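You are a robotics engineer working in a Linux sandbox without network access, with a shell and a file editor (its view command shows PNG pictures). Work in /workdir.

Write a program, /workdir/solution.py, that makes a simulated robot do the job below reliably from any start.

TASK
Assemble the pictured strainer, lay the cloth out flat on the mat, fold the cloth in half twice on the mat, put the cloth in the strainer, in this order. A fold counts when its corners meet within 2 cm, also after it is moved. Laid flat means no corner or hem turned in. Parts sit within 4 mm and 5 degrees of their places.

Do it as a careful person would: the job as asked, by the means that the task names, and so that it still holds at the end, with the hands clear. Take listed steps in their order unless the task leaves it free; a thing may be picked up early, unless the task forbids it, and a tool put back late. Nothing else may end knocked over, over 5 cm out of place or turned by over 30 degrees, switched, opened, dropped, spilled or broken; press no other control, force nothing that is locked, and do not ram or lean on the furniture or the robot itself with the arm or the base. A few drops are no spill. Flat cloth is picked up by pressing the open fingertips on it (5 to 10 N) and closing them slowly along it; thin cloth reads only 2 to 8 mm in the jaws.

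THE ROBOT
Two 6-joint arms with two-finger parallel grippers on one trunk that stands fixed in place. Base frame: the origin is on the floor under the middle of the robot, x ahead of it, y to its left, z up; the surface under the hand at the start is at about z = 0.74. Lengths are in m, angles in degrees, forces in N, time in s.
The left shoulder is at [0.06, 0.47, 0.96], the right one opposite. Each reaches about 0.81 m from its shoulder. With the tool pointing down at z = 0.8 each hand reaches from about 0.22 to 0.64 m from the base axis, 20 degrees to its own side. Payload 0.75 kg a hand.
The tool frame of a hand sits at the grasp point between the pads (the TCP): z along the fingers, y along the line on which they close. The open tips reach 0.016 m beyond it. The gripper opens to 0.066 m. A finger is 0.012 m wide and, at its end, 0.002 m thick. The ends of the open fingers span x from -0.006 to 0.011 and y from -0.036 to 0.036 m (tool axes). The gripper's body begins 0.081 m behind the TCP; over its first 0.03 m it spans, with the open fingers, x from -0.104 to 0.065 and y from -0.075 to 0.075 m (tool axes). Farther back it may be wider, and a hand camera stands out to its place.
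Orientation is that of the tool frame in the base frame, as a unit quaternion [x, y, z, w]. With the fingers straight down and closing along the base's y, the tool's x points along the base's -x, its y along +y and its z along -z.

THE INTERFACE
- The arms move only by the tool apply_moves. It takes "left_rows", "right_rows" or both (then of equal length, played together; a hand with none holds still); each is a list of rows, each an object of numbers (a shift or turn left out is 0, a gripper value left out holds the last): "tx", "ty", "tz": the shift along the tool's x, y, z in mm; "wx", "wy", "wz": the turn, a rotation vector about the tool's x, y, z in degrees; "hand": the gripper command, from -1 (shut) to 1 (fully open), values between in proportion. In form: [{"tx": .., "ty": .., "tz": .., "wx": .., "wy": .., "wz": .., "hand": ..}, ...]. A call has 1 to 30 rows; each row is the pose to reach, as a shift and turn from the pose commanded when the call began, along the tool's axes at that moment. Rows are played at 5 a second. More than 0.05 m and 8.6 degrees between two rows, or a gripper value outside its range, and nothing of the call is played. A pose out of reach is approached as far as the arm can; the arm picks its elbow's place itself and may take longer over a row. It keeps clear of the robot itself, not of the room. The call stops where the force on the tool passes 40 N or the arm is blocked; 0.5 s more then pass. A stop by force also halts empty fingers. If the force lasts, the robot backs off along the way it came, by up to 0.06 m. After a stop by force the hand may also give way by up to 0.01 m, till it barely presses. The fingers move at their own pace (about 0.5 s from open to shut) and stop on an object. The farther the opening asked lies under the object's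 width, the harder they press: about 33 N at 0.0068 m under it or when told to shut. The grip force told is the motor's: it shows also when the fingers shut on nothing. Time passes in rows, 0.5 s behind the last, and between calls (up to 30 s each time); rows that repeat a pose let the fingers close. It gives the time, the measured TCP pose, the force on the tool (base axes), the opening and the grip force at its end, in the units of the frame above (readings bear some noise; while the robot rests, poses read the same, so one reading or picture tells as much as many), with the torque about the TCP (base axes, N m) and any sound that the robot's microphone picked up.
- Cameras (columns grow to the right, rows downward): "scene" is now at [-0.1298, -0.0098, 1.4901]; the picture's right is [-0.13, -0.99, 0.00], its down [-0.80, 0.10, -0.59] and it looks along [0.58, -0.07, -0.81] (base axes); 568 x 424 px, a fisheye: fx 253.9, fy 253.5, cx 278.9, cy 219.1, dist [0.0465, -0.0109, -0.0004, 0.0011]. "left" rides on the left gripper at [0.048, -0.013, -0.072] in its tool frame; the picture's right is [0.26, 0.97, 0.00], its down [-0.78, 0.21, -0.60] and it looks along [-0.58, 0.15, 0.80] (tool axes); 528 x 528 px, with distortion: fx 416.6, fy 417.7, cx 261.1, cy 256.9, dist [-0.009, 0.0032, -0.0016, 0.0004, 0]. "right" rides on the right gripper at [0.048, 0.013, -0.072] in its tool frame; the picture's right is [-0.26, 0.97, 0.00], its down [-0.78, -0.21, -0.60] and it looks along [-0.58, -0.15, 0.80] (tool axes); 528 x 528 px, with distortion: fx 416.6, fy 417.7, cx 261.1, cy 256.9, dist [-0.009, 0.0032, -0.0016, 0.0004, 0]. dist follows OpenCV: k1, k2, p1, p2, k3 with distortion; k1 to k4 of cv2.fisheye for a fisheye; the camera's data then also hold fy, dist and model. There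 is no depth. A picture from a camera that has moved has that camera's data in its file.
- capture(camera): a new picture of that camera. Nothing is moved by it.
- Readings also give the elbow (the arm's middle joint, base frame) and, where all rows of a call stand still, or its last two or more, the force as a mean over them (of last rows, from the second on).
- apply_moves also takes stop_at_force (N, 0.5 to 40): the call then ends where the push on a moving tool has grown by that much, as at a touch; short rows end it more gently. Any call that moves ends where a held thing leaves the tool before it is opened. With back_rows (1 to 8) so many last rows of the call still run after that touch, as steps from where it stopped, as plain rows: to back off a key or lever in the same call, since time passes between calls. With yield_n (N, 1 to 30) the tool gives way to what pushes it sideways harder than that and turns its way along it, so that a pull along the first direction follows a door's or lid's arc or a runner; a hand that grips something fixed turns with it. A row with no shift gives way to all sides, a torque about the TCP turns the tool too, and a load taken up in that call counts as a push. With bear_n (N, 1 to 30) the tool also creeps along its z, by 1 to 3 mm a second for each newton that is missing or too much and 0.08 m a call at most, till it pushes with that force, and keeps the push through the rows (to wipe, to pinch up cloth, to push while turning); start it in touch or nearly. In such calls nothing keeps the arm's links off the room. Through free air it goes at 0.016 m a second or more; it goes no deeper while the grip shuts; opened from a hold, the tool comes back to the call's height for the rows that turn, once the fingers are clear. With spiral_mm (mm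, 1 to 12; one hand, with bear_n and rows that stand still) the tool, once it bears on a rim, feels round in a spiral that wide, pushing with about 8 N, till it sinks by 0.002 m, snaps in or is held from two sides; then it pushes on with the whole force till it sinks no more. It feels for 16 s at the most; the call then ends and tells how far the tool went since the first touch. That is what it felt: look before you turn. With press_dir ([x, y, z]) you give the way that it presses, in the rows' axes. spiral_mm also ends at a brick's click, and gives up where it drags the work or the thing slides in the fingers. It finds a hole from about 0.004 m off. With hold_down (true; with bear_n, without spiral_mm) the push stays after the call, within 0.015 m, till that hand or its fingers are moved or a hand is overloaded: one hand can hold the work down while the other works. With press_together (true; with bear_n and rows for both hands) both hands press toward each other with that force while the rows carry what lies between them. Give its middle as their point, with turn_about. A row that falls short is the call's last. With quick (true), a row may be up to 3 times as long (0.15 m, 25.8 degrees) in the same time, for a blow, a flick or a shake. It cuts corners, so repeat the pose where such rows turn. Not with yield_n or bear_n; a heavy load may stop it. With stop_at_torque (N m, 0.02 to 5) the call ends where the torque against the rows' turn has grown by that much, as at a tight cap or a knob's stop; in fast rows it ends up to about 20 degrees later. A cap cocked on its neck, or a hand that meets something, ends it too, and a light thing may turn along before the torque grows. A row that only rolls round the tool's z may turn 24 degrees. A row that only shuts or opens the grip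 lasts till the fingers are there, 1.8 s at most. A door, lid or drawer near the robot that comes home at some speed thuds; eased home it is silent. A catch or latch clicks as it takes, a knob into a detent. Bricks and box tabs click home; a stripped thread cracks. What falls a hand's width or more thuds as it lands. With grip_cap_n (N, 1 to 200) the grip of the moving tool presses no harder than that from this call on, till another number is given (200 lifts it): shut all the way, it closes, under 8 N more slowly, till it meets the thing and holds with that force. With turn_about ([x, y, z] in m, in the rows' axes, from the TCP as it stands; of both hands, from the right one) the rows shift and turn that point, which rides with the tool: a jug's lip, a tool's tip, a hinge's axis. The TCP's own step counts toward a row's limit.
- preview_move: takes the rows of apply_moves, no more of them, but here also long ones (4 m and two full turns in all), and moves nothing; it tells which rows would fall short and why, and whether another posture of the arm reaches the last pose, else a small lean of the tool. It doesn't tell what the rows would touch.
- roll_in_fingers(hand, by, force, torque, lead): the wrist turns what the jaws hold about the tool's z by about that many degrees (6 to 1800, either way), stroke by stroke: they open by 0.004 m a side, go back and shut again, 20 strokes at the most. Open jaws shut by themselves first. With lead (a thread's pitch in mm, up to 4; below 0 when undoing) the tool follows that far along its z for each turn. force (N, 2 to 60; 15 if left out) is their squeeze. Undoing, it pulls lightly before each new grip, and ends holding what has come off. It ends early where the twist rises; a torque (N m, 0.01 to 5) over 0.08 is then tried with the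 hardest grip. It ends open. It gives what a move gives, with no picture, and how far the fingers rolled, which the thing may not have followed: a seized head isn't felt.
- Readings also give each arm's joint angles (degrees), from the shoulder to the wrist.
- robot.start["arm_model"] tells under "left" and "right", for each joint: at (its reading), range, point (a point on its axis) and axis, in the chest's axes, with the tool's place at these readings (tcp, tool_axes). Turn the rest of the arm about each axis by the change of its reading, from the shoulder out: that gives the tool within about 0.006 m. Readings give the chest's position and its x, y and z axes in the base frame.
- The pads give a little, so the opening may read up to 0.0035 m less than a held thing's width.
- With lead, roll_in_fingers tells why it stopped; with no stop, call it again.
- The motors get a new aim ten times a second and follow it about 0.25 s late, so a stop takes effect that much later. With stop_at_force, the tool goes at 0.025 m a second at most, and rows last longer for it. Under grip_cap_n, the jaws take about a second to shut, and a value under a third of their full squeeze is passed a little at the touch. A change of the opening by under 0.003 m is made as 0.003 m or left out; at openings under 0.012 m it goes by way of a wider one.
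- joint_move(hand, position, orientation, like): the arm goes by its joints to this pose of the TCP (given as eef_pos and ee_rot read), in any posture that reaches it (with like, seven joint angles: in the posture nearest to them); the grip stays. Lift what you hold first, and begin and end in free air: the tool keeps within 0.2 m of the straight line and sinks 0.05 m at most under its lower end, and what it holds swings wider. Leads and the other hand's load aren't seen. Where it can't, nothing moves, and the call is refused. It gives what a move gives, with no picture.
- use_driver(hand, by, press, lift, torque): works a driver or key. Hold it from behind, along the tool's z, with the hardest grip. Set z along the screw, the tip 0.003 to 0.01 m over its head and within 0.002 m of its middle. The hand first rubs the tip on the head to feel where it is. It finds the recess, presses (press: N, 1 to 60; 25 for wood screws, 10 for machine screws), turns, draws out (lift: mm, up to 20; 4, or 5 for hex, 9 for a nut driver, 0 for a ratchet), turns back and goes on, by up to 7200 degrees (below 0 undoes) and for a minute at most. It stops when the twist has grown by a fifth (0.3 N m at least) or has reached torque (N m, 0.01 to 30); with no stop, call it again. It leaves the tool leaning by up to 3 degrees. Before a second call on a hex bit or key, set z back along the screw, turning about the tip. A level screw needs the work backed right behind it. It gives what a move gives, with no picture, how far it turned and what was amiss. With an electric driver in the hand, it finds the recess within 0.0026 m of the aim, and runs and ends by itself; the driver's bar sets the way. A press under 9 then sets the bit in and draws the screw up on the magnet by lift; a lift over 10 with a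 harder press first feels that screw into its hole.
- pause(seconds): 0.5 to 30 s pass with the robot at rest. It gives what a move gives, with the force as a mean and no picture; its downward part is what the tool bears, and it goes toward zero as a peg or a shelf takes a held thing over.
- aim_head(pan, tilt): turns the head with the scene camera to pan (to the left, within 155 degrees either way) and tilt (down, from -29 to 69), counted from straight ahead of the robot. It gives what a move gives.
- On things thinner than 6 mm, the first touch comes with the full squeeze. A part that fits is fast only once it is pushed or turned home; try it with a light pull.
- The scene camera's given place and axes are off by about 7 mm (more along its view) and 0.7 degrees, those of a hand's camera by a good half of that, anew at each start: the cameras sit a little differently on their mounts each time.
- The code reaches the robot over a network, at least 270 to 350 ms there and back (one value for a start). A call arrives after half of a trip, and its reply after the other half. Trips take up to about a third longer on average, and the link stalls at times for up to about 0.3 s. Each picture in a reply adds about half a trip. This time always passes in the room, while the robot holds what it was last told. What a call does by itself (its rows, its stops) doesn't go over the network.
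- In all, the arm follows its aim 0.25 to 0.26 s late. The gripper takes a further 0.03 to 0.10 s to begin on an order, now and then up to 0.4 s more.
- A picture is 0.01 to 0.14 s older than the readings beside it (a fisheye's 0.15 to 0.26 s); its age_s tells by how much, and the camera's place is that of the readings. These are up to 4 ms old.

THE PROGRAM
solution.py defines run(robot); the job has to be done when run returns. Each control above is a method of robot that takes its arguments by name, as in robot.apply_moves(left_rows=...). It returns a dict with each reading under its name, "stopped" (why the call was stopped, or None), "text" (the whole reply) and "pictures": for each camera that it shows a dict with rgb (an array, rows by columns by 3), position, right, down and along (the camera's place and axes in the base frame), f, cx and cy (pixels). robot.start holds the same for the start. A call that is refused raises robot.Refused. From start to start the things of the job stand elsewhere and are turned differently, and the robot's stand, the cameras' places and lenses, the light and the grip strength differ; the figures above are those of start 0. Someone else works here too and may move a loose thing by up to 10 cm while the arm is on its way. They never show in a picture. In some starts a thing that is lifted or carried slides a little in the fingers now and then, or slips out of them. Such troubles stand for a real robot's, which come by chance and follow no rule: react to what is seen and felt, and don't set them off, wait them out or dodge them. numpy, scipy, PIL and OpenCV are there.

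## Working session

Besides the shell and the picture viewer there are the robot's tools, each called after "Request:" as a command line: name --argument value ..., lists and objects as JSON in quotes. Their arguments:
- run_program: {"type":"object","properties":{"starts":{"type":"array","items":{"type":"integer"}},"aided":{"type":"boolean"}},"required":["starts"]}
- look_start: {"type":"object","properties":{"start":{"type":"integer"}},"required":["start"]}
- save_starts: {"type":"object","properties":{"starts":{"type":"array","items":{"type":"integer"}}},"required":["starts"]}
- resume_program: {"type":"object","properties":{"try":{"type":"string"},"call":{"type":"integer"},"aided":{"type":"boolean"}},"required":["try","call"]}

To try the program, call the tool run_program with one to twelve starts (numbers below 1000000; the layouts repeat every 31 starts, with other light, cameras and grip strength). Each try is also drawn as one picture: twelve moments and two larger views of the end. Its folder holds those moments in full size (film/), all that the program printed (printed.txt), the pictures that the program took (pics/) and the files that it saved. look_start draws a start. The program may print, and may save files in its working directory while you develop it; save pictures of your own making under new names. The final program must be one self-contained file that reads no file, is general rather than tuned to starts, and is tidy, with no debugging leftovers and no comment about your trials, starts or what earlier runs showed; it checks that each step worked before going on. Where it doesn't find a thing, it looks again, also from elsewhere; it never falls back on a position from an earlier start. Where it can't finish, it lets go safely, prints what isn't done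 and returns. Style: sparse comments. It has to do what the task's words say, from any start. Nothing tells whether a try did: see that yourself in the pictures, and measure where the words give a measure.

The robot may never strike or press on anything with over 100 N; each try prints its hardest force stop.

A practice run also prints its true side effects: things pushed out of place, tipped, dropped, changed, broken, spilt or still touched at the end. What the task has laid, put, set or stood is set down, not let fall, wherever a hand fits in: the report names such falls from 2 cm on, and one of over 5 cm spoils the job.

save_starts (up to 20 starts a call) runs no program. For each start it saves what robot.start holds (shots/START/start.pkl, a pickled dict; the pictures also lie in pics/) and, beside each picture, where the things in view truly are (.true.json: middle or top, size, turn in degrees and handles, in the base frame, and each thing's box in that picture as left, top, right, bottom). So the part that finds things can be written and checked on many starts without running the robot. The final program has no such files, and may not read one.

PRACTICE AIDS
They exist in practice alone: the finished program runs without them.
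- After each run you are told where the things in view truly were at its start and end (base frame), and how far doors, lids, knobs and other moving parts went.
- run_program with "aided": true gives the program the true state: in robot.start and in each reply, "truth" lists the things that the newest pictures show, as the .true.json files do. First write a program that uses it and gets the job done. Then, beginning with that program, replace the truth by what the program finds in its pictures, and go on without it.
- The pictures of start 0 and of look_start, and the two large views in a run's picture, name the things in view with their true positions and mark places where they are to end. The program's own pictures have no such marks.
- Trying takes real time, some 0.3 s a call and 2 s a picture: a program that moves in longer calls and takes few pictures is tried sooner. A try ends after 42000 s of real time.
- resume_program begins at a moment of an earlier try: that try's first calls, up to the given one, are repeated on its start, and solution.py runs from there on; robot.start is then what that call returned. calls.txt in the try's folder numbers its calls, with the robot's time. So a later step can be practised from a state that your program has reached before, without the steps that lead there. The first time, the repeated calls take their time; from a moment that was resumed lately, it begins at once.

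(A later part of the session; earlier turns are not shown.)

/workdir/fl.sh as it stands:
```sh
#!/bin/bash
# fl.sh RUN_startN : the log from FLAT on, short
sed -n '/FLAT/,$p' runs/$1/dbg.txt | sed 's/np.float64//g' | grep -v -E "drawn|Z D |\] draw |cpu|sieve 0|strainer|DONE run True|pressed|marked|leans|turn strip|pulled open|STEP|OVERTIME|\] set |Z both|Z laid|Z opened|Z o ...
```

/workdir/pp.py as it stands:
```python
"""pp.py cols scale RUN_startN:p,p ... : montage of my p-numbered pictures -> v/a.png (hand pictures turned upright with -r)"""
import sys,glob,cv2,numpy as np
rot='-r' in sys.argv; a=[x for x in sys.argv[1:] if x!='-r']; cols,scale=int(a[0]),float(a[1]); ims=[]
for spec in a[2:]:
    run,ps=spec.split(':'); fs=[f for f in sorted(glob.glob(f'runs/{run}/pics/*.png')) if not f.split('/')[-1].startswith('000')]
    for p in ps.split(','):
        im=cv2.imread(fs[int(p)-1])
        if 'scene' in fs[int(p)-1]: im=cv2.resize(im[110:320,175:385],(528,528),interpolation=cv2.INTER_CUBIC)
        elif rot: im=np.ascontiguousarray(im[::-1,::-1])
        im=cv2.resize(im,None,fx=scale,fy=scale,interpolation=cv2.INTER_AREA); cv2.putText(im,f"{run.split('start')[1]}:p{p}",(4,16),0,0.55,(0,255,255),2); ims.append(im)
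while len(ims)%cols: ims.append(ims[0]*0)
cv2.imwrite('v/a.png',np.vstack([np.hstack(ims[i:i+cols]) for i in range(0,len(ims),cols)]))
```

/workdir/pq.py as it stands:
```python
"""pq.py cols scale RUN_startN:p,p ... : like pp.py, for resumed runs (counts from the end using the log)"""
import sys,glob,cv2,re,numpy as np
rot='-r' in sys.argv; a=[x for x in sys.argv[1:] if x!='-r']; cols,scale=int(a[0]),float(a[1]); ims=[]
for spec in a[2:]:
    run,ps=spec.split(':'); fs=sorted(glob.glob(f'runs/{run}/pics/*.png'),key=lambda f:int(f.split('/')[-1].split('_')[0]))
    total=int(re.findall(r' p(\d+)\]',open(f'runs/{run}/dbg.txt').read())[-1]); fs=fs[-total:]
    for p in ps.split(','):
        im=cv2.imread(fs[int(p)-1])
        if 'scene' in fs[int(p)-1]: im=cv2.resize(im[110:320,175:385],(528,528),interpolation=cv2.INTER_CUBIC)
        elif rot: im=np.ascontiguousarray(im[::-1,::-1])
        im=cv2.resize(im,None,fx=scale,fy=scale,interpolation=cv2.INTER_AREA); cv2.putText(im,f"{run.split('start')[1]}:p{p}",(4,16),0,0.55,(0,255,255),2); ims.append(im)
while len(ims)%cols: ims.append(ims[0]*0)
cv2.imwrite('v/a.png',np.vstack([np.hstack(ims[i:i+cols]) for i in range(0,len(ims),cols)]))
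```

Request:
run_program --starts '[155,156,157,158,159,160,164,166]' --aided true

```text
start 155: the program ran to its end; ended at 1200 s after 595 calls; force stops 0; side effects: none; picture: runs/061_start155/film.png
truly, at the start (base frame, m): bearer rail middle [0.568, -0.398, 0.757], turned -91.0 degrees; bearer rail middle [0.756, -0.447, 0.757], turned -93.0 degrees; bearer rail middle [0.659, -0.173, 0.757], turned -86.0 degrees; strainer middle [0.387, 0.274, 0.758], turned -86.0 degrees; cloth middle [0.605, 0.208, 0.757], its own corners [[0.647, 0.302, 0.741], [0.632, 0.202, 0.741], [0.604, 0.085, 0.748], [0.618, 0.283, 0.747]], 27% lying open; mat top [0.453, -0.05, 0.744], turned 90.0 degrees; strain sieve top [0.387, 0.274, 0.751], turned -86.0 degrees; stoneware dish middle [0.398, -0.375, 0.765], turned -90.0 degrees
truly, at the end (base frame, m): bearer rail middle [0.323, -0.374, 0.791], turned -90.0 degrees; bearer rail middle [0.473, -0.374, 0.791], turned -90.0 degrees; bearer rail middle [0.398, -0.374, 0.791], turned -90.0 degrees; strainer middle [0.399, -0.374, 0.809], turned -90.0 degrees; cloth middle [0.4, -0.381, 0.808], its own corners [[0.332, -0.44, 0.804], [0.345, -0.429, 0.808], [0.355, -0.443, 0.803], [0.332, -0.44, 0.809]], 26% lying open; mat top [0.453, -0.05, 0.744], turned 90.0 degrees; strain sieve top [0.399, -0.374, 0.802], turned -90.0 degrees; stoneware dish middle [0.398, -0.375, 0.765], turned -90.0 degrees

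start 156: the program ran to its end; ended at 1235 s after 611 calls; force stops 0; side effects: none; picture: runs/061_start156/film.png
truly, at the start (base frame, m): bearer rail middle [0.558, -0.251, 0.757], turned -96.0 degrees; bearer rail middle [0.716, -0.315, 0.757], turned -87.0 degrees; bearer rail middle [0.633, -0.249, 0.757], turned -81.0 degrees; strainer middle [0.381, 0.395, 0.758], turned -84.0 degrees; cloth middle [0.584, 0.402, 0.755], its own corners [[0.677, 0.469, 0.742], [0.644, 0.372, 0.741], [0.53, 0.337, 0.741], [0.572, 0.469, 0.774]], 31% lying open; mat top [0.453, 0.1, 0.744], turned 90.0 degrees; strain sieve top [0.381, 0.395, 0.751], turned -84.0 degrees
truly, at the end (base frame, m): bearer rail middle [0.323, -0.225, 0.791], turned -90.0 degrees; bearer rail middle [0.473, -0.226, 0.791], turned -90.0 degrees; bearer rail middle [0.398, -0.224, 0.791], turned -90.0 degrees; strainer middle [0.398, -0.225, 0.809], turned -90.0 degrees; cloth middle [0.396, -0.228, 0.809], its own corners [[0.329, -0.296, 0.803], [0.332, -0.289, 0.817], [0.324, -0.281, 0.807], [0.327, -0.273, 0.81]], 26% lying open; mat top [0.453, 0.1, 0.744], turned 90.0 degrees; strain sieve top [0.398, -0.225, 0.802], turned -90.0 degrees; stoneware dish middle [0.398, -0.225, 0.765], turned -90.0 degrees

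start 157: the program ran to its end; ended at 944 s after 478 calls; force stops 0; side effects: none; picture: runs/061_start157/film.png
truly, at the start (base frame, m): bearer rail middle [0.565, -0.299, 0.757], turned -91.0 degrees; bearer rail middle [0.603, -0.27, 0.757], turned -90.0 degrees; bearer rail middle [0.685, -0.237, 0.757], turned -92.0 degrees; strainer middle [0.386, 0.444, 0.758], turned -179.0 degrees; cloth middle [0.571, 0.336, 0.757], its own corners [[0.643, 0.421, 0.741], [0.642, 0.331, 0.744], [0.532, 0.228, 0.742], [0.58, 0.382, 0.762]], 27% lying open; mat top [0.453, 0.05, 0.744], turned 90.0 degrees; strain sieve top [0.386, 0.444, 0.751], turned -179.0 degrees
truly, at the end (base frame, m): bearer rail middle [0.323, -0.276, 0.791], turned -90.0 degrees; bearer rail middle [0.398, -0.275, 0.791], turned -90.0 degrees; bearer rail middle [0.472, -0.275, 0.791], turned -90.0 degrees; strainer middle [0.398, -0.276, 0.809], turned 90.0 degrees; cloth middle [0.396, -0.282, 0.808], its own corners [[0.322, -0.328, 0.81], [0.326, -0.34, 0.811], [0.324, -0.339, 0.807], [0.327, -0.34, 0.803]], 26% lying open; mat top [0.453, 0.05, 0.744], turned 90.0 degrees; strain sieve top [0.398, -0.276, 0.802], turned -90.0 degrees; stoneware dish middle [0.398, -0.275, 0.765], turned -90.0 degrees

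start 158: the program ran to its end; ended at 1161 s after 571 calls; force stops 0; side effects: none; picture: runs/061_start158/film.png
truly, at the start (base frame, m): bearer rail middle [0.552, -0.363, 0.757], turned -89.0 degrees; bearer rail middle [0.601, -0.381, 0.757], turned -90.0 degrees; bearer rail middle [0.692, -0.368, 0.757], turned -91.0 degrees; strainer middle [0.378, 0.307, 0.758], turned 7.0 degrees; cloth middle [0.599, 0.244, 0.757], its own corners [[0.668, 0.329, 0.741], [0.64, 0.242, 0.741], [0.576, 0.154, 0.741], [0.602, 0.232, 0.781]], 29% lying open; mat top [0.453, -0.05, 0.744], turned 90.0 degrees; strain sieve top [0.378, 0.307, 0.751], turned 7.0 degrees; stoneware dish middle [0.398, -0.375, 0.765], turned -90.0 degrees
truly, at the end (base frame, m): bearer rail middle [0.323, -0.376, 0.791], turned -90.0 degrees; bearer rail middle [0.398, -0.376, 0.791], turned -90.0 degrees; bearer rail middle [0.473, -0.376, 0.791], turned -90.0 degrees; strainer middle [0.397, -0.377, 0.809], turned -90.0 degrees; cloth middle [0.415, -0.038, 0.747], its own corners [[0.48, -0.175, 0.748], [0.475, -0.175, 0.761], [0.47, 0.1, 0.761], [0.474, 0.1, 0.754]], 50% lying open; mat top [0.453, -0.05, 0.744], turned 90.0 degrees; strain sieve top [0.397, -0.377, 0.802], turned -90.0 degrees; stoneware dish middle [0.398, -0.375, 0.765], turned -90.0 degrees

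start 159: the program ran to its end; ended at 961 s after 513 calls; force stops 0; side effects: none; picture: runs/061_start159/film.png
truly, at the start (base frame, m): bearer rail middle [0.548, -0.298, 0.757], turned -89.0 degrees; bearer rail middle [0.6, -0.284, 0.757], turned -87.0 degrees; bearer rail middle [0.706, -0.346, 0.757], turned -76.0 degrees; strainer middle [0.381, 0.453, 0.758], turned 7.0 degrees; cloth middle [0.604, 0.359, 0.758], its own corners [[0.682, 0.434, 0.741], [0.678, 0.333, 0.741], [0.567, 0.299, 0.741], [0.618, 0.408, 0.765]], 28% lying open; mat top [0.453, 0.05, 0.744], turned 90.0 degrees; strain sieve top [0.381, 0.453, 0.751], turned 7.0 degrees
truly, at the end (base frame, m): bearer rail middle [0.324, -0.274, 0.791], turned -90.0 degrees; bearer rail middle [0.399, -0.274, 0.791], turned -90.0 degrees; bearer rail middle [0.474, -0.274, 0.791], turned -90.0 degrees; strainer middle [0.399, -0.274, 0.809], turned -90.0 degrees; cloth middle [0.398, -0.277, 0.809], its own corners [[0.331, -0.334, 0.81], [0.334, -0.341, 0.81], [0.33, -0.338, 0.809], [0.331, -0.338, 0.806]], 25% lying open; mat top [0.453, 0.05, 0.744], turned 90.0 degrees; strain sieve top [0.399, -0.274, 0.802], turned -90.0 degrees; stoneware dish middle [0.398, -0.275, 0.765], turned -90.0 degrees

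start 160: the program ran to its end; ended at 1052 s after 541 calls; force stops 0; side effects: none; picture: runs/061_start160/film.png
truly, at the start (base frame, m): bearer rail middle [0.554, -0.361, 0.757], turned -89.0 degrees; bearer rail middle [0.635, -0.387, 0.757], turned -93.0 degrees; bearer rail middle [0.71, -0.41, 0.757], turned 96.0 degrees; strainer middle [0.372, 0.295, 0.758], turned -94.0 degrees; cloth middle [0.617, 0.239, 0.763], its own corners [[0.661, 0.328, 0.741], [0.643, 0.229, 0.741], [0.601, 0.123, 0.746], [0.646, 0.312, 0.765]], 22% lying open; mat top [0.453, -0.05, 0.744], turned 90.0 degrees; strain sieve top [0.372, 0.295, 0.751], turned -94.0 degrees
truly, at the end (base frame, m): bearer rail middle [0.324, -0.373, 0.791], turned -90.0 degrees; bearer rail middle [0.398, -0.374, 0.791], turned -90.0 degrees; bearer rail middle [0.474, -0.373, 0.791], turned 90.0 degrees; strainer middle [0.399, -0.373, 0.809], turned -90.0 degrees; cloth middle [0.404, -0.372, 0.808], its own corners [[0.334, -0.431, 0.809], [0.334, -0.433, 0.807], [0.335, -0.438, 0.803], [0.339, -0.428, 0.812]], 26% lying open; mat top [0.453, -0.05, 0.744], turned 90.0 degrees; strain sieve top [0.399, -0.373, 0.802], turned -90.0 degrees; stoneware dish middle [0.398, -0.375, 0.765], turned -90.0 degrees

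start 164: the program ran to its end; ended at 1057 s after 542 calls; force stops 0; side effects: none; picture: runs/061_start164/film.png
truly, at the start (base frame, m): bearer rail middle [0.545, -0.376, 0.757], turned -92.0 degrees; bearer rail middle [0.601, -0.354, 0.757], turned -83.0 degrees; bearer rail middle [0.679, -0.311, 0.757], turned 91.0 degrees; strainer middle [0.392, 0.32, 0.758], turned -93.0 degrees; cloth middle [0.601, 0.298, 0.757], its own corners [[0.647, 0.389, 0.741], [0.63, 0.29, 0.741], [0.591, 0.186, 0.766], [0.613, 0.357, 0.742]], 27% lying open; mat top [0.453, 0.0, 0.744], turned 90.0 degrees; strain sieve top [0.392, 0.32, 0.751], turned -93.0 degrees; stoneware dish middle [0.398, -0.325, 0.765], turned -90.0 degrees
truly, at the end (base frame, m): bearer rail middle [0.322, -0.326, 0.791], turned -90.0 degrees; bearer rail middle [0.398, -0.326, 0.791], turned -90.0 degrees; bearer rail middle [0.472, -0.326, 0.791], turned 90.0 degrees; strainer middle [0.398, -0.325, 0.809], turned -90.0 degrees; cloth middle [0.391, -0.33, 0.81], its own corners [[0.324, -0.384, 0.807], [0.325, -0.38, 0.814], [0.348, -0.404, 0.806], [0.342, -0.397, 0.803]], 24% lying open; mat top [0.453, 0.0, 0.744], turned 90.0 degrees; strain sieve top [0.398, -0.325, 0.802], turned -90.0 degrees; stoneware dish middle [0.398, -0.325, 0.765], turned -90.0 degrees

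start 166: the program ran to its end; ended at 918 s after 480 calls; force stops 0; side effects: none; picture: runs/061_start166/film.png
truly, at the start (base frame, m): bearer rail middle [0.549, -0.354, 0.757], turned 88.0 degrees; bearer rail middle [0.602, -0.261, 0.757], turned -95.0 degrees; bearer rail middle [0.673, -0.314, 0.757], turned -93.0 degrees; strainer middle [0.38, 0.384, 0.758], turned -85.0 degrees; cloth middle [0.591, 0.354, 0.762], its own corners [[0.643, 0.438, 0.741], [0.62, 0.342, 0.741], [0.57, 0.251, 0.743], [0.612, 0.408, 0.742]], 23% lying open; mat top [0.453, 0.05, 0.744], turned 90.0 degrees; strain sieve top [0.38, 0.384, 0.751], turned -85.0 degrees; stoneware dish middle [0.398, -0.275, 0.765], turned -90.0 degrees
truly, at the end (base frame, m): bearer rail middle [0.323, -0.274, 0.791], turned 90.0 degrees; bearer rail middle [0.397, -0.275, 0.791], turned -90.0 degrees; bearer rail middle [0.473, -0.275, 0.791], turned -90.0 degrees; strainer middle [0.398, -0.274, 0.809], turned -90.0 degrees; cloth middle [0.394, -0.275, 0.808], its own corners [[0.322, -0.328, 0.814], [0.325, -0.332, 0.807], [0.323, -0.335, 0.806], [0.327, -0.337, 0.803]], 26% lying open; mat top [0.453, 0.05, 0.744], turned 90.0 degrees; strain sieve top [0.398, -0.274, 0.802], turned -90.0 degrees; stoneware dish middle [0.398, -0.275, 0.765], turned -90.0 degrees
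```

```bash
cd /workdir; cat an60.py | head -30; python3 an60.py 061 2>&1 | cut -c1-160; grep -h -E "\] (aim|hem [0-9.]+ width)" runs/061*/dbg.txt; python3 an62.py 061 | cut -c1-150
```

```text
"""held and free pairs through fold 2, in strip axes from the tips' goal"""
import sys,re,glob,numpy as np
np.set_printoptions(suppress=True,precision=0,linewidth=200)
num=lambda s:[float(x) for x in re.findall(r'-?\d+\.?\d*',s)]
for d in sorted(glob.glob(f'runs/{sys.argv[1]}_start*'),key=lambda s:int(s.split('start')[1])):
    L=open(d+'/dbg.txt').read().split('\n')
    idx=[i for i,l in enumerate(L) if '] turnover' in l]
    if not idx: continue
    i=idx[-1]; last=np.array(num(L[i].split('[')[-1]))[:2]*1000
    pl=[l for l in L[:i] if '] pulled [' in l][-1]; v=num(pl.split('pulled')[1]); quad=np.array(v[:8]).reshape(4,2); H=np.radians(v[-1])
    import pickle; mid=pickle.load(open(d+'/state.pkl','rb'))[1]['mat'][:2,3]*1000
    R=np.array([[np.cos(H),np.sin(H)],[-np.sin(H),np.cos(H)]]); last=last-[0,mid[1]]
    print(d[5:],'H %.0f'%v[-1],'quad3',R@(quad[3]-last),'quad2',R@(quad[2]-last))
    n=0
    for l in L[i:]:
        m=re.search(r'Z (\w+) held (.*) free (.*) h-f (.*) h (.*) z (.*) most (\d+)',l)
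        if not m or m[1]=='D': continue
        hd,fr,hf,h,z=[np.array(num(m[k])) for k in range(2,7)]
        h=h+[mid[0]-175,0]-last; f=h-hf[:2]
        print('   %-9s'%m[1],'fb',R@(f-fr[:2]/2),'ft',R@(f+fr[:2]/2),'ht',R@(h+hd[:2]/2),'hb',R@(h-hd[:2]/2),'z',z,'h-f',R@hf[:2],m[7])
        n+=m[1]=='seen'
        if n==2: break
061_start155 H -15 quad3 [33. 28.] quad2 [  33. -112.]
   both      fb [28. 17.] ft [14. 13.] ht [-241.   19.] hb [-239.   20.] z [ 6. 14. 26. 22.] h-f [-261.    5.] 269
   hover     fb [32. 16.] ft [18. 11.] ht [11. 16.] hb [14. 15.] z [ 6. 14. 35. 42.] h-f [-13.   2.] 40
   over      fb [34. 12.] ft [21.  8.] ht [19. 13.] hb [22. 11.] z [ 6. 14. 26. 31.] h-f [-7.  2.] 27
   laid      fb [33. 12.] ft [20.  8.] ht [18. 15.] hb [22. 15.] z [ 6. 14. 26. 30.] h-f [-7.  5.] 26
   opened    fb [34. 13.] ft [20.  9.] ht [22. 19.] hb [31. 15.] z [ 6. 13. 17. 17.] h-f [-1.  6.] 16
   released  fb [34. 13.] ft [23.  8.] ht [27. 18.] hb [35. 14.] z [ 4. 12. 15. 15.] h-f [3. 6.] 14
   seen      fb [34. 12.] ft [23.  7.] ht [27. 17.] hb [35. 14.] z [ 4. 12. 14. 15.] h-f [3. 6.] 14
   seen      fb [36. 14.] ft [20.  8.] ht [28. 20.] hb [35. 17.] z [3. 6. 6. 6.] h-f [3. 7.] 17
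061_start156 H -37 quad3 [ 3. 35.] quad2 [  35. -104.]
   both      fb [26. 24.] ft [18.  9.] ht [-245.   21.] hb [-242.   14.] z [ 1. 20. 31. 24.] h-f [-265.    1.] 272
   hover     fb [33. 24.] ft [24.  8.] ht [10. 19.] hb [16. 12.] z [ 1. 20. 40. 35.] h-f [-16.  -1.] 45
   over      fb [35. 24.] ft [25.  6.] ht [16. 15.] hb [21.  8.] z [ 1. 21. 33. 26.] h-f [-11.  -3.] 38
   laid      fb [36. 24.] ft [26.  5.] ht [16. 10.] hb [23.  3.] z [ 1. 21. 33. 26.] h-f [-12.  -8.] 40
   opened    fb [37. 24.] ft [27.  6.] ht [21.  9.] hb [28. -5.] z [ 1. 20. 37. 31.] h-f [ -8. -13.] 42
   released  fb [36. 23.] ft [28. 14.] ht [33. 11.] hb [30. -5.] z [ 1. 20. 22. 24.] h-f [ -1. -16.] 37
   seen      fb [36. 24.] ft [28. 13.] ht [35. 10.] hb [34.  1.] z [ 1. 19. 16. 11.] h-f [  2. -13.] 26
   seen      fb [35. 27.] ft [29. 23.] ht [35. 16.] hb [33.  7.] z [ 1. 15.  7.  8.] h-f [  2. -14.] 21
061_start157 H -27 quad3 [30. 29.] quad2 [  23. -113.]
   both      fb [17. 13.] ft [19.  3.] ht [-240.   21.] hb [-247.   14.] z [ 1. 17. 22. 18.] h-f [-262.    9.] 266
   hover     fb [22. 15.] ft [24.  4.] ht [ 4. 14.] hb [17.  7.] z [ 1. 16. 42. 40.] h-f [-13.   1.] 44
   over      fb [23. 10.] ft [24.  3.] ht [6. 4.] hb [17. -1.] z [ 1. 15. 30. 28.] h-f [-12.  -5.] 34
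   laid      fb [23. 10.] ft [24.  3.] ht [6. 5.] hb [18.  0.] z [ 1. 15. 30. 29.] h-f [-12.  -4.] 33
   opened    fb [23. 10.] ft [26.  4.] ht [10.  6.] hb [26. -5.] z [ 1. 14. 29. 27.] h-f [-7. -7.] 31
   released  fb [23. 10.] ft [26.  8.] ht [22. 12.] hb [31. -3.] z [ 1.  7. 13. 11.] h-f [ 2. -4.] 18
   seen      fb [24.  8.] ft [27.  6.] ht [23. 12.] hb [32. -4.] z [ 1.  6. 12. 11.] h-f [ 2. -4.] 18
   seen      fb [23. 10.] ft [26.  9.] ht [22. 13.] hb [30. -0.] z [1. 4. 9. 5.] h-f [ 1. -3.] 16
061_start159 H -26 quad3 [50. 31.] quad2 [  -9. -111.]
   both      fb [28. 17.] ft [29. 11.] ht [-236.   20.] hb [-238.   16.] z [ 6. 14. 29. 26.] h-f [-266.    4.] 266
   hover     fb [37. 16.] ft [36. 11.] ht [14. 14.] hb [21.  6.] z [ 6. 14. 38. 46.] h-f [-19.  -4.] 44
   over      fb [35. 13.] ft [34.  8.] ht [17.  6.] hb [23. -1.] z [ 7. 14. 27. 35.] h-f [-15.  -8.] 33
   laid      fb [34. 12.] ft [33.  7.] ht [16. 12.] hb [24.  6.] z [ 7. 14. 29. 32.] h-f [-14.  -1.] 28
   opened    fb [35. 13.] ft [34.  9.] ht [21. 15.] hb [32.  7.] z [ 6. 13. 25. 24.] h-f [-8. -0.] 23
   released  fb [35. 13.] ft [35. 12.] ht [23. 18.] hb [34. 10.] z [ 6. 10. 14. 14.] h-f [-6.  1.] 15
   seen      fb [35. 13.] ft [35. 12.] ht [23. 18.] hb [34. 10.] z [ 6. 10. 13. 14.] h-f [-6.  1.] 14
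   seen      fb [35. 14.] ft [35. 13.] ht [25. 20.] hb [35. 11.] z [ 5.  7.  9. 11.] h-f [-5.  2.] 13
061_start160 H -12 quad3 [37. 29.] quad2 [  39. -112.]
   both      fb [32. 20.] ft [26. 12.] ht [-243.   20.] hb [-237.   19.] z [ 1. 16. 25. 17.] h-f [-269.    3.] 276
   hover     fb [35. 20.] ft [29. 12.] ht [12. 17.] hb [12.  9.] z [ 1. 16. 38. 38.] h-f [-20.  -2.] 45
   over      fb [34. 22.] ft [29. 13.] ht [20. 15.] hb [19.  7.] z [ 1. 15. 26. 26.] h-f [-12.  -7.] 32
   laid      fb [33. 24.] ft [27. 15.] ht [21. 16.] hb [20.  6.] z [ 2. 16. 28. 31.] h-f [-9. -8.] 35
   opened    fb [33. 23.] ft [28. 18.] ht [23. 18.] hb [24.  8.] z [ 1. 12. 26. 29.] h-f [-7. -8.] 33
   released  fb [33. 23.] ft [28. 20.] ht [26. 22.] hb [25. 13.] z [ 1.  9. 14. 19.] h-f [-5. -4.] 22
   seen      fb [33. 23.] ft [28. 20.] ht [27. 22.] hb [26. 15.] z [ 1.  9. 12. 18.] h-f [-4. -3.] 20
   seen      fb [33. 24.] ft [28. 21.] ht [28. 22.] hb [26. 19.] z [ 1.  6.  8. 10.] h-f [-4. -2.] 12
061_start164 H -21 quad3 [30. 26.] quad2 [  28. -115.]
   both      fb [25. 17.] ft [21. 17.] ht [-244.   17.] hb [-240.   11.] z [ 7. 10. 21. 13.] h-f [-265.   -3.] 269
   hover     fb [32. 15.] ft [28. 16.] ht [13.  9.] hb [15. -2.] z [ 7. 10. 42. 40.] h-f [-16. -12.] 40
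   over      fb [30. 17.] ft [26. 17.] ht [19.  9.] hb [22. -0.] z [ 7. 10. 31. 27.] h-f [ -8. -13.] 28
   laid      fb [31. 17.] ft [26. 17.] ht [20. 10.] hb [22.  1.] z [ 7. 10. 31. 27.] h-f [ -7. -11.] 27
   opened    fb [31. 17.] ft [26. 17.] ht [25. 12.] hb [28.  3.] z [ 6. 10. 27. 26.] h-f [-2. -9.] 24
   released  fb [31. 17.] ft [27. 18.] ht [32. 12.] hb [30.  6.] z [ 5.  8. 17. 20.] h-f [ 2. -9.] 18
   seen      fb [31. 17.] ft [28. 17.] ht [34. 12.] hb [31.  6.] z [ 5.  8. 15. 20.] h-f [ 3. -8.] 19
   seen      fb [28. 22.] ft [24. 21.] ht [34. 14.] hb [32. 12.] z [ 2.  4.  9. 13.] h-f [ 7. -8.] 14
061_start166 H -28 quad3 [49. 33.] quad2 [  -2. -106.]
   both      fb [29. 21.] ft [28. 19.] ht [-237.   15.] hb [-241.   22.] z [ 1. 13. 31. 20.] h-f [-268.   -2.] 270
   hover     fb [38. 19.] ft [36. 16.] ht [15. 20.] hb [9. 6.] z [ 1. 13. 34. 49.] h-f [-25.  -4.] 57
   over      fb [37. 17.] ft [36. 15.] ht [15. 15.] hb [9. 2.] z [ 1. 13. 23. 39.] h-f [-24.  -8.] 49
   laid      fb [37. 17.] ft [36. 15.] ht [16. 16.] hb [18.  5.] z [ 1. 12. 24. 39.] h-f [-19.  -6.] 43
   opened    fb [37. 17.] ft [36. 15.] ht [16. 17.] hb [26.  6.] z [ 1. 12. 17. 35.] h-f [-15.  -5.] 37
   released  fb [37. 18.] ft [36. 17.] ht [25. 21.] hb [33. 10.] z [ 1.  9. 10. 26.] h-f [-8. -2.] 26
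   seen      fb [38. 15.] ft [36. 16.] ht [25. 19.] hb [35.  8.] z [ 1.  8.  9. 23.] h-f [-7. -2.] 23
   seen      fb [38. 18.] ft [38. 19.] ht [26. 23.] hb [39. 15.] z [ 1.  7.  7. 13.] h-f [-5.  1.] 16
[488 981s p85] hem 0.029 width 0.1154
[497 1000s p87] aim [array([-1.5]), array([4.])]
[496 1004s p84] hem 0.0275 width 0.1106
[507 1024s p86] aim [array([1.5]), array([6.])]
[375 731s p69] hem 0.0245 width 0.1135
[384 750s p71] aim [array([-1.]), array([14.])]
[406 744s p76] hem 0.032 width 0.1129
[416 763s p78] aim [array([-3.]), array([11.5])]
[434 836s p76] hem 0.0325 width 0.1168
[443 854s p78] aim [array([-4.5]), array([3.])]
[425 826s p73] hem 0.028 width 0.1195
[435 845s p75] aim [array([-2.]), array([2.])]
[370 698s p70] hem 0.0315 width 0.1134
[381 718s p72] aim [array([-5.]), array([7.])]
061_start155
   seen     along [  6. -10.  -1.   4.] out [-0. -8.  5.  3.] z [4. 5. 4. 6.] 18 [66.1, 66.1]
       folded? 2 0.2575 [129. 141. 136. 138.] 0.0049
   pushed   along [  6. -10.  -0.   4.] out [-0. -7.  4.  3.] z [3. 5. 5. 6.] 18 [44.5, 66.1]
   clamped  along [  4. -10.   2.   4.] out [ 0. -7.  4.  4.] z [13. 12. 13. 15.] 18 [4.2, 66.1]
       bite left [[45, 10, -15], [34, 4, -5], [42, 11, -17], [45, 10, -18]]
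   laid     along [  3. -10.   0.   6.] out [ 4. -2.  1. -2.] z [ 92.  89. 103. 103.] 20 [66.1, 3.8]
   opened   along [  3. -10.   1.   6.] out [ 4. -5.  2. -2.] z [90. 87. 98. 99.] 20 [66.1, 15.6]
   seen     along [-4. -7.  4.  6.] out [ 4. -8.  3.  0.] z [59. 73. 74. 78.] 22 [66.1, 65.7]
       folded? 2 0.267 [130. 138. 142. 142.] 0.0106
   patted   along [-14.  -4.   8.  10.] out [ 4. -8.  2.  3.] z [58. 60. 62. 64.] 24 [66.1, 0.0]
   seen     along [-14.  -4.   9.   9.] out [ 5. -9.  2.  2.] z [59. 64. 60. 65.] 23 [66.1, 66.1]
       folded? 2 0.272 [130. 139. 142. 142.] 0.0149
061_start156
   seen     along [ 3. -4.  2. -0.] out [  8.   3.  -2. -10.] z [ 1. 15.  8.  9.] 19 [65.9, 65.9]
       folded? 2 0.2745 [139. 143. 140. 140.] 0.0078
   pushed   along [ 2. -4.  2.  1.] out [ 7.  4. -2. -9.] z [-2. 16. 10. 12.] 21 [45.0, 65.9]
   clamped  along [ 4. -6.  2.  0.] out [ 6.  4. -3. -7.] z [ 9. 25. 24. 26.] 21 [3.8, 65.9]
       bite left [[44, 16, -15], [42, -4, -15], [35, 2, -22], [31, -1, -21]]
   laid     along [-3. -6.  6.  3.] out [  9.   1.   1. -11.] z [101. 104.  94.  92.] 22 [65.9, 3.5]
   opened   along [-2. -6.  4.  4.] out [ 9. -2. -1. -6.] z [ 98. 101.  92.  87.] 19 [65.9, 16.0]
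   seen     along [-1. -4.  4.  1.] out [ 12.   3.  -3. -12.] z [59. 74. 66. 68.] 24 [65.9, 65.9]
       folded? 2 0.2657 [140. 142. 143. 133.] 0.0096
   patted   along [-1. -3.  4.  1.] out [ 10.   8.  -5. -13.] z [58. 60. 59. 60.] 22 [65.9, 0.0]
   seen     along [-1. -4.  4.  1.] out [ 12.   4.  -4. -12.] z [59. 73. 63. 66.] 24 [65.9, 65.8]
       folded? 2 0.2702 [141. 143. 143. 134.] 0.0079
061_start157
   seen     along [-1.  1. -3.  3.] out [ 0.  1.  5. -6.] z [1. 4. 9. 8.] 12 [65.9, 65.9]
       folded? 2 0.2649 [133. 146. 137. 135.] 0.0051
   pushed   along [-2.  0. -2.  3.] out [-0.  0.  6. -6.] z [ 3.  8. 12. 16.] 14 [44.8, 65.9]
   clamped  along [-0.  0. -3.  3.] out [-0.  0.  5. -5.] z [14. 23. 25. 28.] 15 [3.8, 65.9]
       bite left [[33, -1, -26], [43, -2, -19], [38, 2, -22], [38, 9, -16]]
   laid     along [-7.  0. -1.  8.] out [ 5.  4. -2. -7.] z [ 97.  98. 104.  94.] 19 [65.9, 3.8]
   opened   along [-6.  0. -1.  7.] out [ 5.  2. -2. -6.] z [ 93.  95. 101.  92.] 16 [65.9, 15.7]
   seen     along [-3.  1. -1.  3.] out [ 3.  2.  3. -8.] z [59. 64. 69. 66.] 15 [65.9, 65.6]
       folded? 2 0.2803 [135. 140. 143. 146.] 0.0145
   patted   along [-4.  0. -0.  3.] out [ 3.  1.  4. -8.] z [58. 59. 60. 61.] 13 [65.9, 0.0]
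   seen     along [-3.  0. -1.  3.] out [ 3.  2.  4. -8.] z [59. 63. 67. 66.] 14 [65.9, 65.9]
       folded? 2 0.2854 [138. 146. 143. 141.] 0.0101
061_start159
   seen     along [ 2.  4. -6.  1.] out [-1. -1.  4. -2.] z [ 5.  7.  9. 10.] 11 [66.1, 66.1]
       folded? 2 0.2594 [137. 145. 131. 135.] 0.0043
   pushed   along [ 2.  2. -6.  1.] out [-1. -1.  4. -2.] z [ 7.  9. 11. 14.] 10 [45.2, 66.1]
   clamped  along [ 2.  2. -4.  1.] out [-1. -2.  4. -2.] z [19. 23. 22. 25.] 7 [3.8, 66.1]
       bite left [[38, 0, -22], [44, 0, -17], [38, 2, -22], [39, 5, -19]]
   laid     along [-0.  1. -4.  4.] out [ 4.  2. -0. -6.] z [ 95.  99. 104.  98.] 12 [65.7, 3.4]
   opened   along [-1.  1. -4.  3.] out [ 3.  2. -0. -5.] z [ 94.  97. 103.  98.] 9 [65.7, 15.6]
   seen     along [ 0.  2. -2.  0.] out [ 1.  1.  3. -4.] z [63. 65. 68. 67.] 8 [65.7, 65.7]
       folded? 2 0.2721 [132. 144. 144. 135.] 0.0158
   patted   along [ 1.  2. -3.  1.] out [-0.  1.  4. -4.] z [58. 59. 60. 61.] 8 [65.7, 0.0]
   seen     along [ 0.  2. -3.  1.] out [ 0.  0.  3. -4.] z [62. 65. 66. 66.] 7 [65.7, 66.1]
       folded? 2 0.2741 [130. 144. 144. 134.] 0.018
061_start160
   seen     along [ 5.  0. -0. -4.] out [ 2.  0.  0. -3.] z [ 1.  6.  9. 11.] 14 [65.8, 66.1]
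       folded? 2 0.2696 [139. 144. 139. 134.] 0.0051
   pushed   along [ 4.  0. -0. -4.] out [ 1.  0.  0. -2.] z [ 3. 10. 12. 14.] 13 [44.8, 66.1]
   clamped  along [ 6. -0. -1. -6.] out [ 0. -0.  2. -2.] z [15. 25. 27. 29.] 18 [3.6, 66.1]
       bite left [[37, -1, -22], [36, 0, -21], [36, 12, -21], [34, -6, -19]]
   laid     along [ 2.  2. -1. -4.] out [ 8.  6. -5. -9.] z [96. 94. 99. 97.] 19 [65.5, 3.9]
   opened   along [ 1.  1.  2. -3.] out [ 8.  2. -2. -8.] z [93. 94. 97. 98.] 16 [65.5, 15.4]
   seen     along [ 1.  2.  1. -4.] out [ 6.  1. -1. -5.] z [59. 64. 67. 71.] 16 [65.5, 66.1]
       folded? 2 0.2606 [134. 142. 140. 133.] 0.0047
   patted   along [ 1.  1.  1. -3.] out [ 4.  1. -1. -4.] z [58. 59. 60. 61.] 10 [65.5, 0.0]
   seen     along [ 0.  2.  2. -3.] out [ 6.  1. -1. -4.] z [59. 63. 65. 68.] 14 [65.5, 65.8]
       folded? 2 0.2611 [134. 142. 140. 134.] 0.005
061_start164
   seen     along [-1. -6.  6.  2.] out [ 4.  3. -3. -4.] z [ 2.  4.  9. 14.] 14 [65.5, 65.9]
       folded? 2 0.2744 [145. 140. 139. 140.] 0.0071
   pushed   along [-2. -5.  8. -1.] out [ 4.  3. -3. -4.] z [ 0.  5. 12. 27.] 28 [44.3, 65.9]
   clamped  along [ 2. -2.  2. -2.] out [ 3.  4. -2. -5.] z [12. 15. 32. 35.] 24 [4.0, 65.9]
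       bite left [[38, -7, -25], [35, -13, -22], [43, 9, -13], [44, 4, -11]]
   laid     along [-4. -5.  5.  4.] out [  9.   7.  -6. -10.] z [102. 102. 104. 101.] 20 [65.9, 4.0]
   opened   along [-10.  -7.  10.   7.] out [  9.   7.  -5. -11.] z [100.  99.  94.  96.] 25 [65.9, 15.8]
   seen     along [-12.  -8.  10.  10.] out [ 12.   6.  -6. -11.] z [64. 62. 65. 72.] 32 [65.9, 65.9]
       folded? 2 0.2473 [147. 126. 135. 132.] 0.0132
   patted   along [-12.  -7.  10.   9.] out [ 11.   5.  -7. -10.] z [59. 59. 58. 59.] 30 [65.9, 0.0]
   seen     along [-14.  -8.  11.  10.] out [ 12.   5.  -7. -11.] z [62. 59. 63. 70.] 34 [65.9, 65.9]
       folded? 2 0.2458 [149. 124. 133. 132.] 0.0166
061_start166
   seen     along [ 2.  1. -6.  4.] out [-0.  2.  2. -3.] z [ 1.  6.  6. 13.] 13 [66.0, 65.6]
       folded? 2 0.2605 [133. 143. 134. 138.] 0.0037
   pushed   along [ 2.  2. -5.  1.] out [-0.  1.  2. -2.] z [ 3.  7.  8. 20.] 17 [44.9, 65.6]
   clamped  along [ 2.  2. -2. -2.] out [-1.  1.  1. -1.] z [15. 22. 22. 34.] 19 [3.7, 65.6]
       bite left [[36, -7, -24], [37, 3, -18], [37, 5, -21], [35, 11, -17]]
   laid     along [-4.  0. -0.  3.] out [  9.   3.   1. -13.] z [92. 96. 96. 98.] 23 [66.0, 3.7]
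   opened   along [-4.  1. -1.  4.] out [ 5.  2.  1. -9.] z [89. 91. 91. 95.] 17 [66.0, 16.3]
   seen     along [-3.  1. -0.  2.] out [ 4.  2. -1. -5.] z [59. 62. 63. 72.] 16 [66.0, 66.0]
       folded? 2 0.2725 [138. 143. 141. 140.] 0.0059
   patted   along [-3.  1. -0.  3.] out [ 3.  2. -0. -5.] z [58. 59. 60. 61.] 10 [66.0, 0.0]
   seen     along [-3.  1. -0.  3.] out [ 4.  2. -1. -5.] z [59. 62. 63. 70.] 15 [66.0, 66.0]
       folded? 2 0.2729 [137. 145. 141. 139.] 0.0044
```

```bash
cd /workdir && ./fl.sh 061_start158 | tail -8
```

```text
[553 1113s p81] FLAT open 0.98 top 0.757 [[310,-115,4],[580,-124,12],[590,147,10],[322,161,1]] sides [270 271 269 276]
[561 1138s p82] pinched [('left',0.0022,array([-0.8,-1. , 0.6])),('right',0.0022,array([ 0.6,-0.5, 1.8]))] [40,40]
[564 1145s p82] Z lifted held [12,0,7] free [13,2,5] h-f [3,272,0] h [238,146] z [35,40,41,34] most 273 [2.2,2.2]
[571 1159s p84] Z seen held [-4,0,7] free [-5,0,13] h-f [-5,275,3] h [194,150] z [4,17,17,10] most 275 [66.0,66.0]
[571 1159s p84] folded? 1 0.5431 [276. 152. 281. 131.] 0.0159
[571 1159s p84] AGAIN 0.003
[571 1159s p84] STATE open 0.5 top 0.764 [[488,-125,4],[483,-125,17],[478,150,17],[482,150,10]] sides [ 14 275   8 275]
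[571 1159s p84] area 0.5431
```

```bash
cd /workdir && for s in 155 156 164 157; do tail -1 runs/061_start$s/dbg.txt | cut -c1-30; done; python3 pq.py 6 0.6 $(for s in 155 156 164 157; do a=$(grep "\] aim" runs/061_start$s/dbg.txt | sed 's/.* p\([0-9]*\)\].*/\1/'); p=$(tail -1 runs/061_start$s/dbg.txt | sed 's/.* p\([0-9]*\)\].*/\1/'); echo 061_start$s:$((a-2)),$((a-1)),$a,$((p-5)),$((p-1)),$p; done)
```

```text
[595 1200s p103] cpu 100.5039
[611 1235s p102] cpu 81.0972
[542 1056s p93] cpu 69.8961
[478 944s p85] cpu 62.3639
```

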